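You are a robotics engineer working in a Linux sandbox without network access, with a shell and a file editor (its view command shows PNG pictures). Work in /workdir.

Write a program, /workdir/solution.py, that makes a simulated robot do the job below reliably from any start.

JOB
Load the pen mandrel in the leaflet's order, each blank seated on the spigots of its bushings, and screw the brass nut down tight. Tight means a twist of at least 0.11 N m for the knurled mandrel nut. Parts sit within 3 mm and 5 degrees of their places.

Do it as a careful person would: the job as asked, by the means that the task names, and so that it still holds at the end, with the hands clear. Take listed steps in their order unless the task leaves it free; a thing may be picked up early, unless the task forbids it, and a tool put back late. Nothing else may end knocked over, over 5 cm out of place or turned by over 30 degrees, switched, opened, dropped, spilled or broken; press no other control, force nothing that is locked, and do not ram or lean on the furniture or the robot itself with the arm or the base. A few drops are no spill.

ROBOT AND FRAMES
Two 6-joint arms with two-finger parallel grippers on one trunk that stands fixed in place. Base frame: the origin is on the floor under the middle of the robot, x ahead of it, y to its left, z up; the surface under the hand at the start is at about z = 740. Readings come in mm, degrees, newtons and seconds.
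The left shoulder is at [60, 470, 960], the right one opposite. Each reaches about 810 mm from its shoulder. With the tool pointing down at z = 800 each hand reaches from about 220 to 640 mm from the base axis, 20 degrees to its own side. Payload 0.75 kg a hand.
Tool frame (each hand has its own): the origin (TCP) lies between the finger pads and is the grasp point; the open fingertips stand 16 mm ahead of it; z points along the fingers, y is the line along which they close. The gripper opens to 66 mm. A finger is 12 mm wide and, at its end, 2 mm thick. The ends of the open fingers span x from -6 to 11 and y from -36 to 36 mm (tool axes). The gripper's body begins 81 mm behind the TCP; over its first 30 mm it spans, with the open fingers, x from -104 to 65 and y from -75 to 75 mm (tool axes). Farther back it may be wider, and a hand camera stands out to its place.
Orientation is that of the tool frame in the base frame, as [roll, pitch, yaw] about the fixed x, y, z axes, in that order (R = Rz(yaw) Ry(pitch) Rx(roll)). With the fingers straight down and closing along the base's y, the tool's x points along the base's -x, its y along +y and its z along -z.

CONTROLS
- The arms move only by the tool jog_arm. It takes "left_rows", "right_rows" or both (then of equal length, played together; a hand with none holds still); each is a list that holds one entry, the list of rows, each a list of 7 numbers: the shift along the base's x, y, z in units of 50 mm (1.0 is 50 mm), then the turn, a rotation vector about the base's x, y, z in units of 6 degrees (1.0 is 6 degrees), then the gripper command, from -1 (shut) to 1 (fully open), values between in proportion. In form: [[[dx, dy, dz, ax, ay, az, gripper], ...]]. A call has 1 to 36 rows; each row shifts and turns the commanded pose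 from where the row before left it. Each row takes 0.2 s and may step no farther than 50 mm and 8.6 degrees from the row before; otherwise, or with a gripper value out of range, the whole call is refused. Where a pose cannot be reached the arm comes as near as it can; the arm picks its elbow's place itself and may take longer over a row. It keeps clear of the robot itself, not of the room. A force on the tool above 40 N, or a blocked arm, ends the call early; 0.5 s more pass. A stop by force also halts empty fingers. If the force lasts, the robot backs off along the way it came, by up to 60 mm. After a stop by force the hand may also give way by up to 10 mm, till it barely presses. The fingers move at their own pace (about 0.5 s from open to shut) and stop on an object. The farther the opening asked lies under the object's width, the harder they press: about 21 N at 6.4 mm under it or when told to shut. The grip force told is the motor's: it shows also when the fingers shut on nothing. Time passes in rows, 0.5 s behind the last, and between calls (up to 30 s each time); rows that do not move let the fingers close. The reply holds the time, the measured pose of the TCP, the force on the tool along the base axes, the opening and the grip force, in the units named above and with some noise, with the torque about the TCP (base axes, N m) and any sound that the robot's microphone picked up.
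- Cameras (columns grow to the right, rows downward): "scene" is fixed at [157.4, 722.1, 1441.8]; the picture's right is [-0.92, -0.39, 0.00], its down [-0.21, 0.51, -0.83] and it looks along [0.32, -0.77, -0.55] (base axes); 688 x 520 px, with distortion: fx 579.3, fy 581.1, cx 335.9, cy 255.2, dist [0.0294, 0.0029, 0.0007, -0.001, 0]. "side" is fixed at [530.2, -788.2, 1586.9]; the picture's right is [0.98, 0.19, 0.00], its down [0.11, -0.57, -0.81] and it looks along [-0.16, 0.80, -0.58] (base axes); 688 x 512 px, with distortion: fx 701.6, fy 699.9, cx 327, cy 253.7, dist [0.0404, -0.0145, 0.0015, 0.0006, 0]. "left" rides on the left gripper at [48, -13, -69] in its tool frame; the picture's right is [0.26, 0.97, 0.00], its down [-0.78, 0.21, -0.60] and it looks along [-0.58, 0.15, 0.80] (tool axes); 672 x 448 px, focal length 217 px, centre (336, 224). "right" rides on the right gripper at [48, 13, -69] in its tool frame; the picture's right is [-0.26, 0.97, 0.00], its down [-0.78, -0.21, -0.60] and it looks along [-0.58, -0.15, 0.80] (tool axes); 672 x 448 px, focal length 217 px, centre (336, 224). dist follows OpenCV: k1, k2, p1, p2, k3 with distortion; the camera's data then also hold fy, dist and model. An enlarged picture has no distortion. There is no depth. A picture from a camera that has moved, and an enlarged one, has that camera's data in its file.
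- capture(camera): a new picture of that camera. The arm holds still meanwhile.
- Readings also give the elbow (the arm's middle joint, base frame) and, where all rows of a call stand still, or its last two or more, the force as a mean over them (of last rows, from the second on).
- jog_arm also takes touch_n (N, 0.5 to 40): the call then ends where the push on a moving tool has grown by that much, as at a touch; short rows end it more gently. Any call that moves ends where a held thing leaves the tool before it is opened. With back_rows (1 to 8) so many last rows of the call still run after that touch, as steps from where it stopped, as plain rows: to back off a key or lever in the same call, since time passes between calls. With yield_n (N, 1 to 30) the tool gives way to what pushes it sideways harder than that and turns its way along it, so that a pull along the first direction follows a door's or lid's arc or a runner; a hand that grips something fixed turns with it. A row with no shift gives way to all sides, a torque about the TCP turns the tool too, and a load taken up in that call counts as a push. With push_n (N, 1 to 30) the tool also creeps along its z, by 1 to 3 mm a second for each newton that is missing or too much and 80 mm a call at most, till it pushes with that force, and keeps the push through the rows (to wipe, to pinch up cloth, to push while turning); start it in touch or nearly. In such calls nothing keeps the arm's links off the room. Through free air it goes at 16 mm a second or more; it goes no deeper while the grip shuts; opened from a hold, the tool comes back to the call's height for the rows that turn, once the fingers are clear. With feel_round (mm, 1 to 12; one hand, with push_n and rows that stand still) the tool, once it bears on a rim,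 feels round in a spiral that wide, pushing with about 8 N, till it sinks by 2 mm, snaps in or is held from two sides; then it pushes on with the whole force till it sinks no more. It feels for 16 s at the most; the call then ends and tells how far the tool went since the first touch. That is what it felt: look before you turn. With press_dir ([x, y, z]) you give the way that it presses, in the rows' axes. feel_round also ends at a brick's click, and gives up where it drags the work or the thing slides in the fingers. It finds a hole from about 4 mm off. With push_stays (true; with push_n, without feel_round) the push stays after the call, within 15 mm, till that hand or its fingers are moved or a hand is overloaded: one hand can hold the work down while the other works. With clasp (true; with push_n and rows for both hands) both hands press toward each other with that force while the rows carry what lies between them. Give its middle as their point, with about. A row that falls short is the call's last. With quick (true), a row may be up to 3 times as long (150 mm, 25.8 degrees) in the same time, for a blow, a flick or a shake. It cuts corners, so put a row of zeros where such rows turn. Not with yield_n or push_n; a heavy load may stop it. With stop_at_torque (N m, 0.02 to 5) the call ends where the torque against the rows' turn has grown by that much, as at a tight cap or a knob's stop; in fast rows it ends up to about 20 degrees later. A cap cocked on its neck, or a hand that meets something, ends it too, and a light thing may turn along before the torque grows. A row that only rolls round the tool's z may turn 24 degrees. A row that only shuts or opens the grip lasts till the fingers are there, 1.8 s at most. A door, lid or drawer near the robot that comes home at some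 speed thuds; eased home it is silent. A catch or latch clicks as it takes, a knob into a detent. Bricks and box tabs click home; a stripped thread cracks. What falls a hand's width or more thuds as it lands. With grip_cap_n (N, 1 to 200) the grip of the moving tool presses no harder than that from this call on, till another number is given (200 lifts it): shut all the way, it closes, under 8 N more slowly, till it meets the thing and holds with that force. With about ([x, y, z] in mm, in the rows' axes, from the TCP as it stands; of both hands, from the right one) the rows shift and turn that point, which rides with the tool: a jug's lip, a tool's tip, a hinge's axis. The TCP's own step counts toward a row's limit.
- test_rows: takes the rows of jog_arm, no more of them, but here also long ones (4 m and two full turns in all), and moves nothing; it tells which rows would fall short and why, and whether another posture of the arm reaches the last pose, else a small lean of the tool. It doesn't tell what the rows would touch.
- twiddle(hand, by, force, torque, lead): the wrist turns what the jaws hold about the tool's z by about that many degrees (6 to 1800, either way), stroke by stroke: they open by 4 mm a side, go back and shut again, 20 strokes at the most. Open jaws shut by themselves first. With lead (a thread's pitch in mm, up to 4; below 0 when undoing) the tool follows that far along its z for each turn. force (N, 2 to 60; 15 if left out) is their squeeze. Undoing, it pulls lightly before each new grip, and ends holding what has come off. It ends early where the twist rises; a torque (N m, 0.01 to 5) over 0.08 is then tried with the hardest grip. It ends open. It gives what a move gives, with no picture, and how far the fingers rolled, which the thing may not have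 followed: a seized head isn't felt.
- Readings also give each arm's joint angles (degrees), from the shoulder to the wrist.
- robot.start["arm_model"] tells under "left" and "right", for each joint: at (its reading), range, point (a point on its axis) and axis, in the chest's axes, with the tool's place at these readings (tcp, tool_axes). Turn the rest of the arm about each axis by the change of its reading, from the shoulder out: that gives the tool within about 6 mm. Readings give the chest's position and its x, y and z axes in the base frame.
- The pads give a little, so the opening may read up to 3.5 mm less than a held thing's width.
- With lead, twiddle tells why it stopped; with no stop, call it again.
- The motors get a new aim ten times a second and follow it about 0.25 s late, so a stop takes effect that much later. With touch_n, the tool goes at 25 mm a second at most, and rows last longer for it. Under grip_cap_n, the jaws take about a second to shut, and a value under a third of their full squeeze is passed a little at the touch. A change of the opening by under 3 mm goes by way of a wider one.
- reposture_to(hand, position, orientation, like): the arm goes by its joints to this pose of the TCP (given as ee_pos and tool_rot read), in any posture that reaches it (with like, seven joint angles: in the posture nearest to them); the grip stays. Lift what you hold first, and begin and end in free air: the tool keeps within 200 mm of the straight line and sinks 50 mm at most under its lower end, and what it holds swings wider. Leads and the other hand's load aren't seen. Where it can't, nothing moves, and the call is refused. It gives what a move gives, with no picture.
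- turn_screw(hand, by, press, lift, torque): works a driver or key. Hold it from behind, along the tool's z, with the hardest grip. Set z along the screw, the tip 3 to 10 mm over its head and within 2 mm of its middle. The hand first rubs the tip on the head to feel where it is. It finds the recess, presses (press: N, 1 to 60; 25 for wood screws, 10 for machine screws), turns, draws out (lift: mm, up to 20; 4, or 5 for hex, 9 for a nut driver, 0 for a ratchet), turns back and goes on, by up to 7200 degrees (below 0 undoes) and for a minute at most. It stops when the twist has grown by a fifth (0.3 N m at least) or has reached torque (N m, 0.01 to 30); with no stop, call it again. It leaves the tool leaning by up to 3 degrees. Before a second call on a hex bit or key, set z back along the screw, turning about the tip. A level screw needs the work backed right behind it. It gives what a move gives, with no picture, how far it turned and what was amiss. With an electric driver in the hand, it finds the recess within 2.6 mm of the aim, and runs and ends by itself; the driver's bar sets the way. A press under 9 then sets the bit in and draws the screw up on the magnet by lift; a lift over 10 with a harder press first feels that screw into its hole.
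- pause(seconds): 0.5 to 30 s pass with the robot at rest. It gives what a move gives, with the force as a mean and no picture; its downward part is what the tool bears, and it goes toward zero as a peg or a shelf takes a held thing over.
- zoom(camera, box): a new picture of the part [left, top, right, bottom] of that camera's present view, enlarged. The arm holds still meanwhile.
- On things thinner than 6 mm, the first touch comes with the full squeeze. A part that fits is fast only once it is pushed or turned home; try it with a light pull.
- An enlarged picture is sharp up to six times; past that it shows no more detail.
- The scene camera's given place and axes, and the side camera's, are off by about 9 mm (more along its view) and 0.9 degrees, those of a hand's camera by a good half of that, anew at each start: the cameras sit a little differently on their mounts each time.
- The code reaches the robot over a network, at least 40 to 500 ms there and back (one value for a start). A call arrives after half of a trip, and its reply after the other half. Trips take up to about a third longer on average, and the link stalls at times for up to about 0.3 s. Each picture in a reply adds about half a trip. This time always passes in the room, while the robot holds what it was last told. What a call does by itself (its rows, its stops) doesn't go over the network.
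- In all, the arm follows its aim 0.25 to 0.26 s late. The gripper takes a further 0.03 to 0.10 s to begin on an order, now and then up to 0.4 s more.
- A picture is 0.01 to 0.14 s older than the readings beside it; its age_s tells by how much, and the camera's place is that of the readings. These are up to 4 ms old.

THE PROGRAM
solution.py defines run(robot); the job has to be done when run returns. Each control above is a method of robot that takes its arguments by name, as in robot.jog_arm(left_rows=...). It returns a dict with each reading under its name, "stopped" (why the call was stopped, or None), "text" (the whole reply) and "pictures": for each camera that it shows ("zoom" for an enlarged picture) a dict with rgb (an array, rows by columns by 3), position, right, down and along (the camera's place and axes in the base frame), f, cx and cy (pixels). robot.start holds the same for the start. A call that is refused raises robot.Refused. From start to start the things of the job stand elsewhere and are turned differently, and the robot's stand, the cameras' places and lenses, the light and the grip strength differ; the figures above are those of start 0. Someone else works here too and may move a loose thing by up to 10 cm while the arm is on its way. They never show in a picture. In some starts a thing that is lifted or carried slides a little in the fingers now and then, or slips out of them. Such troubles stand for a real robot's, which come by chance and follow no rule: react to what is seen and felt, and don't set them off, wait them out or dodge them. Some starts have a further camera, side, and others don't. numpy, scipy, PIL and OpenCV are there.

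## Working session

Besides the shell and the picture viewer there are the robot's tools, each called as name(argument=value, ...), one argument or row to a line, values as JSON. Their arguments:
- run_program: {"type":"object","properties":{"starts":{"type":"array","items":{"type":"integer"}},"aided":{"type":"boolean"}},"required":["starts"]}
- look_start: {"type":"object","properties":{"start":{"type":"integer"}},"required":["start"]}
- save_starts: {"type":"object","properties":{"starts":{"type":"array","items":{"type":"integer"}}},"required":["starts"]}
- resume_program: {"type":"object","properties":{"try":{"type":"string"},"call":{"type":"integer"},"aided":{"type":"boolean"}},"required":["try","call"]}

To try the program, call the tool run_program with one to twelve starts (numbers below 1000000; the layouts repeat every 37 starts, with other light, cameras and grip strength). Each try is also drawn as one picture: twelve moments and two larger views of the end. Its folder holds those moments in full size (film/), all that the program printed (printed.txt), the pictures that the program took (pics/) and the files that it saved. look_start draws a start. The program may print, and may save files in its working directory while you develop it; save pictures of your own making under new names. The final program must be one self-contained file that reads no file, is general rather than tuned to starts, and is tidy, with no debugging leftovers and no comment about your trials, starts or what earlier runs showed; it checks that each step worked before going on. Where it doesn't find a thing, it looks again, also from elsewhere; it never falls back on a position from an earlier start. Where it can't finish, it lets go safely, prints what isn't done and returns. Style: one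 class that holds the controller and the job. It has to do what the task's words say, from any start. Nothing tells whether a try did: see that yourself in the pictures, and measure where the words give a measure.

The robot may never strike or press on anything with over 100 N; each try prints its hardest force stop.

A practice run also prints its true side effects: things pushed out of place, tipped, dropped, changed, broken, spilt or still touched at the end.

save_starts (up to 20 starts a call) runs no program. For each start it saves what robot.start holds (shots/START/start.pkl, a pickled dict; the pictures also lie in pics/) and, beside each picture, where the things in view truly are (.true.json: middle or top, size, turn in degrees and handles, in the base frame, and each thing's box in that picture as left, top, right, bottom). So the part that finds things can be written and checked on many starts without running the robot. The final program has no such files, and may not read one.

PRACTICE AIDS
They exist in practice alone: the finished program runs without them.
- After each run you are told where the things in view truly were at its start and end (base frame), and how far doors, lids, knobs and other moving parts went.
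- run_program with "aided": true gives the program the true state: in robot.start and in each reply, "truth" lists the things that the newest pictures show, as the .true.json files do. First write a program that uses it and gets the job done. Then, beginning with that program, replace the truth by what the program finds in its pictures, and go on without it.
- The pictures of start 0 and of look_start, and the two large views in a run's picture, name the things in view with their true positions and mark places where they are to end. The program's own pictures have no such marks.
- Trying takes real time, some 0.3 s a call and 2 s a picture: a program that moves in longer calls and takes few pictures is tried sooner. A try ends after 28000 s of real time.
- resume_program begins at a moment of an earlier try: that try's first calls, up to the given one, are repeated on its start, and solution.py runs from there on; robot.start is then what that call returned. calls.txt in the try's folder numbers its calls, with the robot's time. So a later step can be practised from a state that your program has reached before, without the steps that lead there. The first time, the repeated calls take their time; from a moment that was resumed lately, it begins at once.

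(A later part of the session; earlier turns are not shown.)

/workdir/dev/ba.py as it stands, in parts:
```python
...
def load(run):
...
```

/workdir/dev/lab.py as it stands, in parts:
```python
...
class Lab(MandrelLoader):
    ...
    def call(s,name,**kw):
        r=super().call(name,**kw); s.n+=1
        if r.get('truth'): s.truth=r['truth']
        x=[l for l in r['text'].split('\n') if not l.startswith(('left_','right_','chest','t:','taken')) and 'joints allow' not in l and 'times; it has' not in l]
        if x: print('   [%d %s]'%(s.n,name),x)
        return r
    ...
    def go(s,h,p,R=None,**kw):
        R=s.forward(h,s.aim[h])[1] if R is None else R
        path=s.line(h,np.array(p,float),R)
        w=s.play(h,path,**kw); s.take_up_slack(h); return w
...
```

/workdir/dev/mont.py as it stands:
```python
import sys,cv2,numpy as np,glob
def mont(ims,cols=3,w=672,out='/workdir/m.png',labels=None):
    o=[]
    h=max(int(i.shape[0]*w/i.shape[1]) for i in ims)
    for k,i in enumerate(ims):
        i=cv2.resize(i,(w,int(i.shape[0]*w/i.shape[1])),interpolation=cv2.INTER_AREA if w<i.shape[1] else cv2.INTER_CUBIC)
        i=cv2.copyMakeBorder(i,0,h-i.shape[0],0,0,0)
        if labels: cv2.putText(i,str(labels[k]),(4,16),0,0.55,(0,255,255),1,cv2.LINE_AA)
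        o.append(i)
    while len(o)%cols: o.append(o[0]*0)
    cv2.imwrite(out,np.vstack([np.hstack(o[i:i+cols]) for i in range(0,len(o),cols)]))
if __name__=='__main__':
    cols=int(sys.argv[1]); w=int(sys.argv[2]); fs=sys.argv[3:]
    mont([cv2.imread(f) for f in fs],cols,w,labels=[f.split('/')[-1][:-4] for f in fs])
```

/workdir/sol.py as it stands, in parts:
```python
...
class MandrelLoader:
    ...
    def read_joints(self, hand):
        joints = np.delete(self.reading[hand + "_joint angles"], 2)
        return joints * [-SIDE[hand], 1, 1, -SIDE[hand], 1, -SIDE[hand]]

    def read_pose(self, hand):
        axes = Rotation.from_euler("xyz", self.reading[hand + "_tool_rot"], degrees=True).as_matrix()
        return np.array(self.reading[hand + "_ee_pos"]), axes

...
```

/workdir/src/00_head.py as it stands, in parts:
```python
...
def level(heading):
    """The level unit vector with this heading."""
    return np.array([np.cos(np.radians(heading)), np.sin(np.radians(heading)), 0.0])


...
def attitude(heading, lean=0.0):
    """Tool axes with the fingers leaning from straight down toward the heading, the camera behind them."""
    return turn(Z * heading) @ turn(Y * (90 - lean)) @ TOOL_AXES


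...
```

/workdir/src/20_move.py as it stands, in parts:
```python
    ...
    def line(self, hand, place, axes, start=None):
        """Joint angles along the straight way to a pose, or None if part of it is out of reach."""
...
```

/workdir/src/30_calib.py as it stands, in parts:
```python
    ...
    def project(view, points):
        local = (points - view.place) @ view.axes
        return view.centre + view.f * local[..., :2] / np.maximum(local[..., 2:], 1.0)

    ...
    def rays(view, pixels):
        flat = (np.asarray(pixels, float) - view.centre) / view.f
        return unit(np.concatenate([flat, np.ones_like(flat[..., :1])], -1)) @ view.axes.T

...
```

View /workdir/m.png

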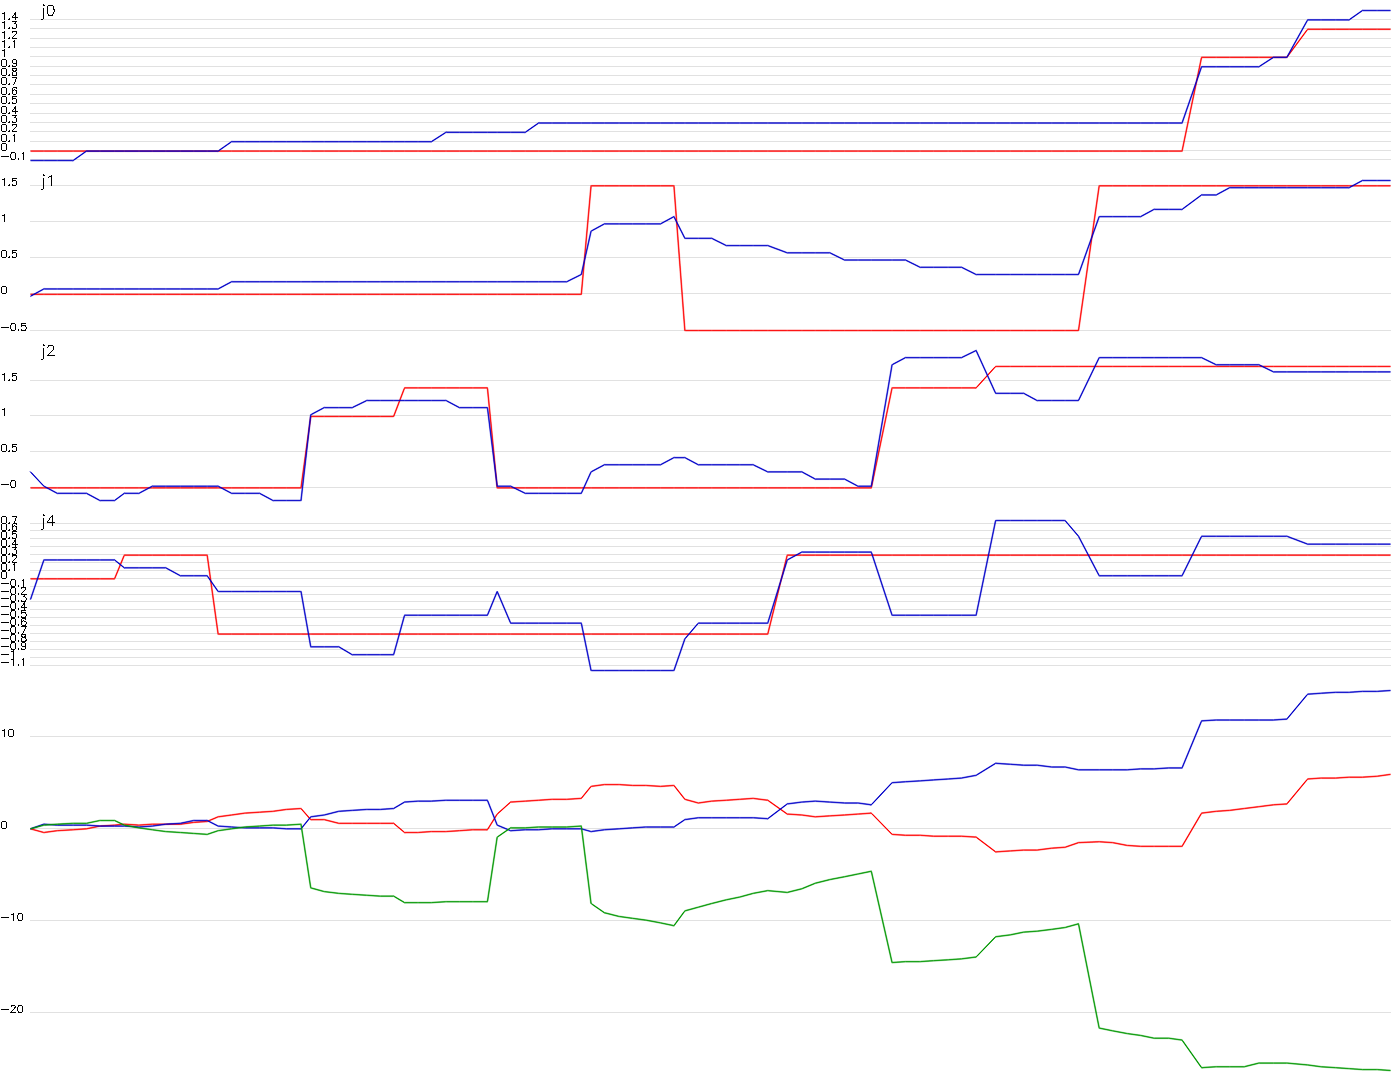

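```bash
cd /workdir; cat > solution.py <<'E'
import sys; sys.path.insert(0,'/workdir/dev')
from lab import *
def run(robot):
    m=Lab(robot); h='left'
    m.go('right',[250,-330,1100],attitude(0))
    m.go(h,[480,50,1000],attitude(-45,25))
    def row(s=(0,0,0),t=(0,0,0)): return [x/50 for x in s]+[x/6 for x in t]+[1]
    tests={'zero':([row()]*3,{}),'tiny':([row((0,0,.01))],{}),'tiny5':([row((0,0,.01))]*5,{}),'tturn':([row(t=(0,.01,0))],{}),
      'z-.5':([row((0,0,-.5))],{}),'z-.1x5':([row((0,0,-.1))]*5,{}),'z-2':([row((0,0,-2))],{}),'z-2 rest':([row((0,0,-2))]+[row()]*4,{}),'z-.4x5':([row((0,0,-.4))]*5,{}),'z-2touch':([row((0,0,-2))],{'touch_n':8}),
      'r.5':([row((.35,-.35,0))],{}),'t.5':([row((.35,.35,0))],{}),'turn.2':([row(t=(.14,.14,0))],{})}
    for k,(rows,kw) in tests.items():
        o=[]
        for i in range(7):
            a=m.read_joints(h); p=m.read_pose(h)[0]
            m.call('jog_arm',left_rows=[rows],**kw); d=m.read_joints(h)-a; e=m.read_pose(h)[0]-p
            o.append('%4.1f %4.1f %4.1f|%4.1f %4.1f %4.1f'%(d[1],d[2],d[4],e@level(-45),e@level(45),e[2]))
        print('%-9s'%k,'  ;  '.join(o))
E
```

```text
(no output)
```

run_program(
  starts=[12],
)

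```text
start 12: the program ran to its end; ended at 109 s after 93 calls; force stops 0; side effects: none; picture: runs/010_start12/film.png
truly, at the start (base frame, mm): black spacer middle [237.0, 337.0, 747.0], turned 49.0 degrees; end bushing middle [440.0, 340.0, 749.0], turned 84.0 degrees; purple pen blank middle [420.0, 39.0, 766.0], turned -43.0 degrees; middle bushing middle [344.0, 54.0, 752.0], turned -23.0 degrees; yellow pen blank middle [328.0, 208.0, 762.0], turned 137.0 degrees; end bushing middle [407.0, -30.0, 767.0], turned -90.0 degrees; black spacer middle [346.0, -78.0, 747.0], turned -5.0 degrees; nylon washer middle [311.0, -30.0, 768.0], turned -90.0 degrees; knurled mandrel nut middle [403.0, -112.0, 748.0], turned -109.0 degrees; maple peg middle [273.0, -203.0, 784.0], turned -90.0 degrees; maple peg middle [328.0, -203.0, 784.0], turned -90.0 degrees; maple peg middle [383.0, -203.0, 784.0], turned -90.0 degrees; right peg board middle [383.0, -30.0, 760.0], turned -90.0 degrees; left peg board middle [383.0, 270.0, 760.0], turned -90.0 degrees; maple peg middle [273.0, -257.0, 784.0], turned -90.0 degrees; maple peg middle [328.0, -257.0, 784.0], turned -90.0 degrees
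truly, at the end (base frame, mm): black spacer middle [237.0, 337.0, 747.0], turned 49.0 degrees; end bushing middle [440.0, 340.0, 749.0], turned 84.0 degrees; purple pen blank middle [420.0, 39.0, 766.0], turned -43.0 degrees; middle bushing middle [344.0, 54.0, 752.0], turned -23.0 degrees; yellow pen blank middle [328.0, 208.0, 762.0], turned 137.0 degrees; end bushing middle [407.0, -30.0, 767.0], turned -90.0 degrees; black spacer middle [346.0, -78.0, 747.0], turned -5.0 degrees; nylon washer middle [311.0, -30.0, 768.0], turned -90.0 degrees; knurled mandrel nut middle [403.0, -112.0, 748.0], turned -109.0 degrees; right peg board middle [383.0, -30.0, 760.0], turned -90.0 degrees; leaflet middle [660.0, 169.0, 873.0], turned -89.0 degrees; left peg board middle [383.0, 270.0, 760.0], turned -90.0 degrees; maple peg middle [383.0, -203.0, 784.0], turned -90.0 degrees; maple peg middle [273.0, -257.0, 784.0], turned -90.0 degrees; maple peg middle [328.0, -203.0, 784.0], turned -90.0 degrees; maple peg middle [328.0, -257.0, 784.0], turned -90.0 degrees
  0.0  0.0| 0.1  0.1  0.0  ;   0.0  0.0  0.0| 0.1  0.1 -0.1
tturn      0.0  0.0  0.0| 0.0  0.0 -0.1  ;   0.0  0.0  0.0|-0.1  0.1  0.0  ;   0.0  0.0  0.0| 0.2 -0.2  0.1  ;   0.1  0.0  0.0| 0.0  0.0 -0.1  ;   0.0  0.0  0.0| 0.1  0.1  0.0  ;   0.0  0.0  0.0| 0.0  0.0  0.0  ;   0.0  0.0  0.0| 0.0  0.0 -0.1
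z-.5       0.0  0.0 -0.1| 0.4  0.1  0.1  ;   0.0  0.1 -0.1|-0.4  0.1 -0.8  ;   0.0  0.0  0.0|-0.1  0.1 -0.2  ;   0.0  0.3 -0.2|-0.2 -0.1 -1.3  ;   0.0  0.0  0.0|-0.1  0.1 -0.2  ;   0.0  0.1  0.0| 0.0  0.0 -0.1  ;   0.0  0.0  0.0|-0.0  0.1  0.0
z-.1x5     0.0  0.0 -0.2| 0.4  0.0  0.0  ;   0.0  0.3 -0.3|-0.4 -0.0 -2.1  ;   0.0  0.1  0.0| 0.0  0.0 -0.3  ;   0.0  0.0  0.0| 0.1  0.1  0.0  ;   0.0  0.0 -0.1| 0.4  0.1 -0.1  ;   0.0  0.0 -0.2| 0.8  0.2 -0.3  ;   0.0  0.1  0.0|-0.1  0.1 -0.3
z-2        0.0  0.2 -0.3|-0.1 -0.0 -1.3  ;   0.0  0.9 -0.6|-1.1 -0.0 -5.0  ;   0.0  0.0 -0.1| 0.1  0.0 -0.1  ;   0.0  0.2 -0.3| 0.6  0.1 -0.6  ;   0.0  0.4 -0.4|-0.3  0.0 -2.1  ;   0.0  0.3 -0.5| 0.4 -0.1 -1.6  ;   0.1  0.3 -0.3|-0.2  0.1 -1.7
z-2 rest   0.0  0.1 -0.1| 0.1  0.0 -0.4  ;   0.0  0.4 -0.4|-0.5  0.1 -2.3  ;   0.0  0.5 -0.5| 0.0  0.1 -2.6  ;   0.0  0.1 -0.4| 0.7  0.0 -0.5  ;   0.0  0.4 -0.3|-0.4 -0.0 -2.0  ;   0.1  0.4 -0.4| 0.1  0.2 -2.4  ;   0.0  0.0 -0.2| 0.3 -0.0 -0.5
z-.4x5     0.0  1.0 -0.8|-1.1  0.0 -5.3  ;   0.0  0.1 -0.1| 0.1 -0.3 -0.9  ;   0.3  0.0 -0.4| 1.0  0.1 -1.8  ;   0.0  0.2 -0.1|-0.5 -0.1 -1.7  ;   0.1  0.5 -0.5|-0.1  0.2 -3.2  ;   0.0  0.4 -0.5|-0.4  0.1 -2.4  ;   0.0  0.1 -0.3| 0.7  0.0 -0.1
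z-2touch   0.1  0.1 -0.2| 0.4 -0.1 -1.1  ;   0.0  0.5 -0.4|-0.8  0.1 -2.7  ;   0.0  0.1 -0.2| 0.1 -0.1 -0.8  ;   0.2  0.3 -0.4| 0.1  0.1 -2.6  ;   0.1  0.2 -0.4| 0.2 -0.2 -2.1  ;   0.0  0.6 -0.5|-0.9  0.4 -3.5  ;   0.0  0.3 -0.3|-0.3  0.0 -1.2
r.5        0.1  0.0  0.0|-0.1 -0.2 -1.5  ;   0.0  0.0  0.0| 0.1 -0.1 -0.1  ;   0.3 -0.1  0.2|-0.2  0.2 -2.0  ;   0.0  0.0  0.0| 0.1  0.0  0.1  ;   0.1 -0.1  0.0| 0.1 -0.3 -1.1  ;   0.1 -0.1  0.0| 0.1  0.0  0.0  ;   0.0  0.0  0.0| 0.1  0.0  0.0
t.5        0.0  0.0  0.0| 0.0  0.0  0.1  ;   0.0  0.0  0.0| 0.1 -0.0  0.0  ;   0.1 -0.3  0.1| 0.6  0.2 -0.4  ;   0.1 -0.1  0.0| 0.3 -0.0 -0.1  ;   0.0 -0.1  0.1|-0.1  0.1  0.2  ;   0.0  0.0  0.0| 0.1 -0.2  0.0  ;   0.1  0.0  0.0| 0.1  0.1  0.0
turn.2     0.2 -0.7  0.9|-0.1 -0.2  0.7  ;   0.0  0.0  0.0| 0.1  0.1  0.0  ;   0.2 -0.2  0.1| 0.7  0.3 -0.6  ;   0.3 -0.7  0.9| 0.2  0.2  0.9  ;   0.0 -0.1 -0.1| 0.3  0.1  0.1  ;   0.0  0.0  0.5|-1.7 -0.1 -0.8  ;   0.0 -0.1  0.0| 0.1  0.1  0.0
```

```bash
cd /workdir; head -6 runs/010_start12/printed.txt
```

```text
zero       0.1 -0.1 -0.1| 0.7  0.1  0.4  ;   0.0 -0.1  0.0| 0.2  0.1  0.1  ;   0.0  0.0  0.0| 0.1  0.1  0.0  ;   0.0  0.0  0.0| 0.1  0.1  0.1  ;   0.0 -0.1  0.0| 0.2  0.1  0.1  ;   0.0  0.0  0.0| 0.1  0.1  0.0  ;   0.1  0.0  0.0| 0.1  0.1  0.0
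tiny       0.0  0.0  0.0| 0.1  0.1  0.0  ;   0.0  0.0  0.0| 0.1  0.1  0.0  ;   0.0 -0.1  0.0|-0.0  0.1  0.2  ;   0.0  0.0 -0.1| 0.1  0.1  0.0  ;   0.0  0.0  0.0| 0.1  0.1  0.0  ;   0.0  0.0  0.0| 0.0  0.0  0.0  ;   0.0  0.0  0.0| 0.1  0.1  0.0
tiny5      0.0  0.0  0.0| 0.1  0.1 -0.1  ;   0.1  0.0  0.0| 0.2  0.2 -0.2  ;   0.0 -0.1  0.0| 0.1  0.1 -0.1  ;   0.0  0.0  0.0| 0.0  0.1  0.0  ;   0.0  0.0  0.0| 0.1  0.1 -0.1  ;   0.0  0.0  0.0| 0.1  0.1  0.0  ;   0.0  0.0  0.0| 0.1  0.1 -0.1
tturn      0.0  0.0  0.0| 0.0  0.0 -0.1  ;   0.0  0.0  0.0|-0.1  0.1  0.0  ;   0.0  0.0  0.0| 0.2 -0.2  0.1  ;   0.1  0.0  0.0| 0.0  0.0 -0.1  ;   0.0  0.0  0.0| 0.1  0.1  0.0  ;   0.0  0.0  0.0| 0.0  0.0  0.0  ;   0.0  0.0  0.0| 0.0  0.0 -0.1
z-.5       0.0  0.0 -0.1| 0.4  0.1  0.1  ;   0.0  0.1 -0.1|-0.4  0.1 -0.8  ;   0.0  0.0  0.0|-0.1  0.1 -0.2  ;   0.0  0.3 -0.2|-0.2 -0.1 -1.3  ;   0.0  0.0  0.0|-0.1  0.1 -0.2  ;   0.0  0.1  0.0| 0.0  0.0 -0.1  ;   0.0  0.0  0.0|-0.0  0.1  0.0
z-.1x5     0.0  0.0 -0.2| 0.4  0.0  0.0  ;   0.0  0.3 -0.3|-0.4 -0.0 -2.1  ;   0.0  0.1  0.0| 0.0  0.0 -0.3  ;   0.0  0.0  0.0| 0.1  0.1  0.0  ;   0.0  0.0 -0.1| 0.4  0.1 -0.1  ;   0.0  0.0 -0.2| 0.8  0.2 -0.3  ;   0.0  0.1  0.0|-0.1  0.1 -0.3
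```

```bash
cd /workdir
python3 - <<'E'
import sys; sys.path[:0]=['.','dev']
from lab import *
from mont import mont
V=pickle.load(open('runs/007_start12/views.pkl','rb'))
for i,v in enumerate(V): print(i,v.call,round(v.f),v.width,end='; ')
m=MandrelLoader
ims=[]
for i in (15,16,17):
    v=V[i]; im=np.clip((v.rgb[...,::-1]/255.)**0.6*255,0,255).astype(np.uint8).copy(); p,R=v.pose
    for s in(-1,1):
        for x in range(-12,25,6):
            u=m.project(v,p+np.array([[x,s*v.width/2,-40],[x,s*v.width/2,16]])@R.T); cv2.line(im,*[tuple(a) for a in u.round().astype(int)],(0,255,0) if x else (0,0,255),1)
        for z in (16,8,0,-8,-16,-24,-32):
            u=m.project(v,p+np.array([[-12,s*v.width/2,z],[24,s*v.width/2,z]])@R.T); cv2.line(im,*[tuple(a) for a in u.round().astype(int)],(0,255,255) if z else (0,0,255),1)
    ims.append(im)
v=V[-1]; ims.append(np.clip((v.rgb[...,::-1]/255.)**0.6*255,0,255).astype(np.uint8))
mont(ims,2,900)
E
```

```text
0 3 1302 65.9; 1 4 1127 65.9; 2 5 217 65.9; 3 7 1303 65.9; 4 8 915 65.9; 5 9 217 65.9; 6 11 1302 65.9; 7 12 990 65.9; 8 13 217 65.9; 9 15 1302 65.9; 10 16 1169 65.9; 11 17 217 65.9; 12 95 471 65.9; 13 97 736 40.2; 14 99 1099 19.7; 15 101 1302 0.0; 16 106 1302 39.6; 17 108 1302 39.6; 18 112 1302 39.6; 19 114 1302 39.6; 20 118 1302 39.6; 21 120 1302 39.6; 22 124 1303 39.6; 23 126 1302 39.6; 24 128 989 39.6; 25 130 1303 13.1; 26 133 1302 13.1; 27 134 962 13.1; 
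```

View /workdir/m.png

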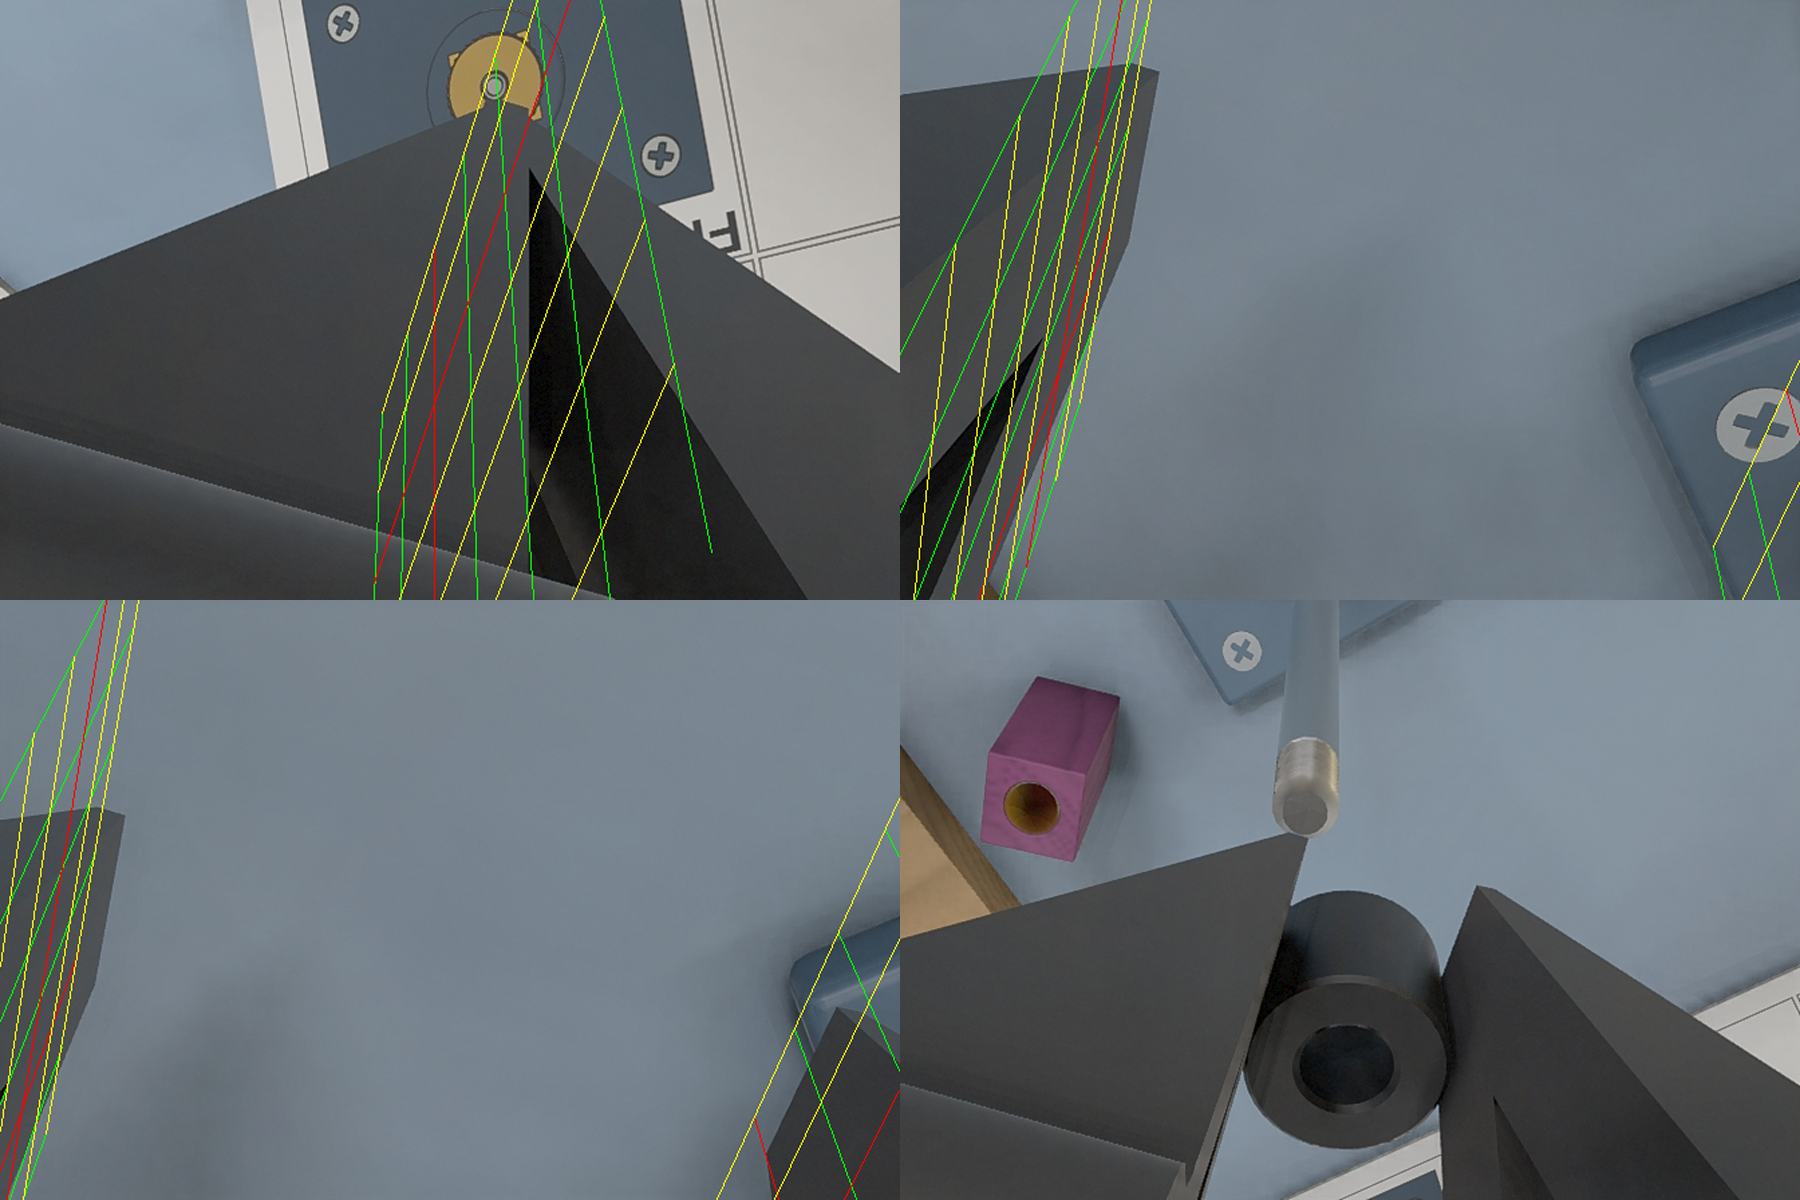

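```bash
cd /workdir; python3 - <<'E'
import sys; sys.path[:0]=['.','dev']
from lab import *
V=pickle.load(open('runs/007_start12/views.pkl','rb')); m=MandrelLoader
def R(i,u,s,k=900/672):
    v=V[i]; p,R=v.pose; return (v.place-p)@R-[0,s*v.width/2,0], m.rays(v,(np.array(u)+.5)/k-.5)@R
def atz(o,d,z=16): return o+d*(z-o[2])/d[2]
def aty(o,d,y=0): return o+d*(y-o[1])/d[1]
print('cam',R(16,(0,0),0)[0])
for n,i,u,s in [('A',16,(259,71),-1),('B',16,(229,241),-1),('Aout',16,(231,63),-1),('A',27,(408,238),-1),('A+',27,(578,285),1),('A+out',27,(596,288),1),('out-',15,(487,99),-1),('out+',15,(527,108),1),('A+',17,(838,407),1),('B+',17,(765,557),1)]:
    o,d=R(i,u,s); print(n,i,'z16',atz(o,d),'y0',aty(o,d))
# silhouettes of the fingers in the plain pictures, for an occlusion mask
v=V[11]; im=np.clip((v.rgb[...,::-1]/255.)**0.5*255,0,255).astype(np.uint8)
cv2.imwrite('m.png',cv2.resize(im,None,fx=1.6,fy=1.6))
E
```

```text
cam [ 46.52 -13.1  -71.21]
A 16 z16 [ 9.28  1.05 16.  ] y0 [ 2.36  0.   32.2 ]
B 16 z16 [-0.83  1.1  16.  ] y0 [-10.17   0.    33.2 ]
Aout 16 z16 [ 9.32 -0.42 16.  ] y0 [11.53  0.   10.8 ]
A 27 z16 [ 8.15  1.71 16.  ] y0 [16.33  0.   -3.06]
A+ 27 z16 [ 7.9   1.68 16.  ] y0 [10.95  0.    8.95]
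A+out 27 z16 [ 8.02  3.05 16.  ] y0 [13.18  0.    4.02]
out- 15 z16 [ 9.3   0.38 16.  ] y0 [10.36  0.   13.54]
out+ 15 z16 [ 9.37  2.6  16.  ] y0 [15.63  0.    1.43]
A+ 17 z16 [ 7.87  1.78 16.  ] y0 [ 9.82  0.   11.5 ]
B+ 17 z16 [-2.39  1.62 16.  ] y0 [-0.12  0.   11.88]
```

View /workdir/m.png

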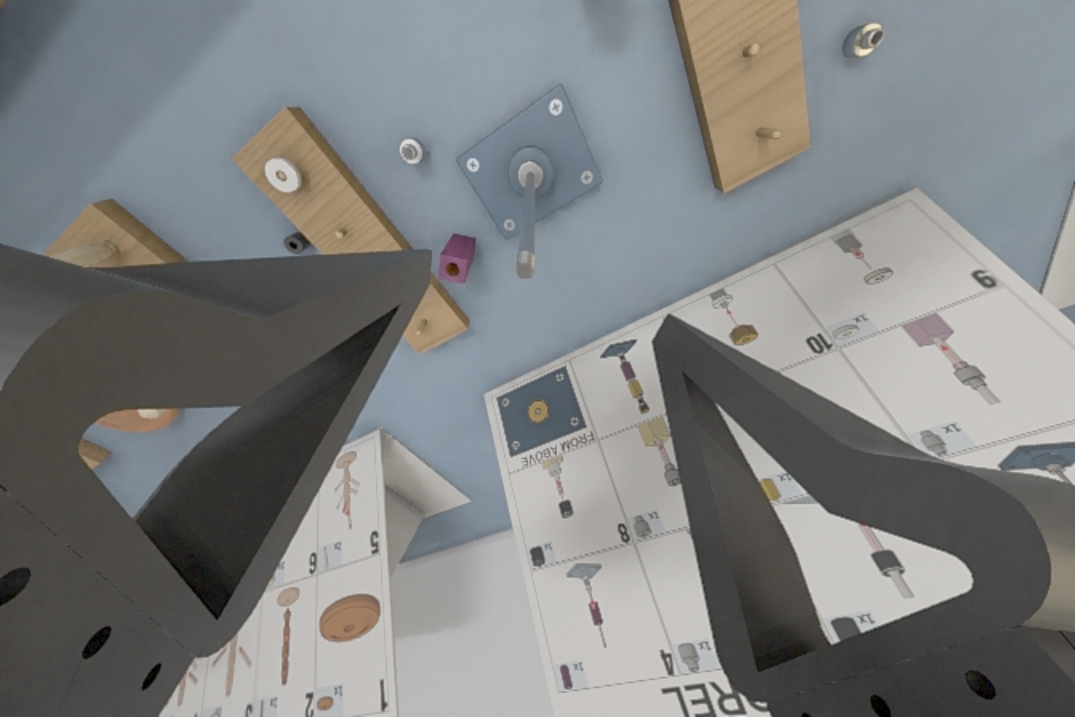

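```bash
cd /workdir; python3 - <<'E'
import sys; sys.path[:0]=['.','dev']
from lab import *
V=pickle.load(open('runs/007_start12/views.pkl','rb')); m=MandrelLoader
def R(i,u,s,k=1.6):
    v=V[i]; p,R=v.pose; return (v.place-p)@R-[0,s*v.width/2+1.4,0], m.rays(v,(np.array(u)+.5)/k-.5)@R
def aty(o,d,y=0): return o+d*(y-o[1])/d[1]
for n,u in [('A',(668,314)),('B',(654,343)),('x- far',(720,672)),('x- mid',(690,520)),('hole apex',(684,374)),('x+ in',(745,690))]:
    print(n,aty(*R(11,u,1)))
# outer corner seen on both fingers
def tri2(a,b):
    (o1,d1),(o2,d2)=a,b; o2=o2*[1,-1,1]; d2=d2*[1,-1,1]
    t=np.linalg.lstsq(np.c_[d1,-d2],o2-o1,rcond=None)[0]; return o1+t[0]*d1,o2+t[1]*d2
print('kink',tri2(R(11,(862,450),1),R(11,(268,316),-1)))
print('hole apex',tri2(R(11,(684,374),1),R(11,(398,303),-1)))
print('hole kink',tri2(R(11,(830,510),1),R(11,(240,407),-1)))
print('hole base',tri2(R(11,(757,671),1),R(11,(218,618),-1)))
print('tip',tri2(R(11,(668,314),1),R(11,(431,251),-1)))
print('bulge',tri2(R(11,(1050,560),1),R(11,(30,345),-1)))
E
```

```text
A [ 9.07  0.   14.26]
B [-0.26  0.   12.99]
x- far [-16.94   0.   -56.88]
x- mid [-11.47   0.   -34.66]
hole apex [ 4.32  0.   -6.68]
x+ in [-12.53   0.   -59.7 ]
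kink (array([ 21.83,   3.28, -41.87]), array([ 22.42,   3.3 , -41.41]))
hole apex (array([ 2.24,  2.34, -3.48]), array([ 3.15,  2.38, -2.92]))
hole kink (array([ 10.64,   6.96, -43.5 ]), array([ 10.5 ,   6.97, -43.69]))
hole base (array([-18.  ,   8.04, -56.07]), array([-17.92,   8.04, -55.75]))
tip (array([ 9.04,  0.04, 14.34]), array([ 9.46,  0.05, 14.52]))
bulge (array([ 25.82,   7.28, -56.62]), array([ 27.39,   7.44, -55.07]))
```

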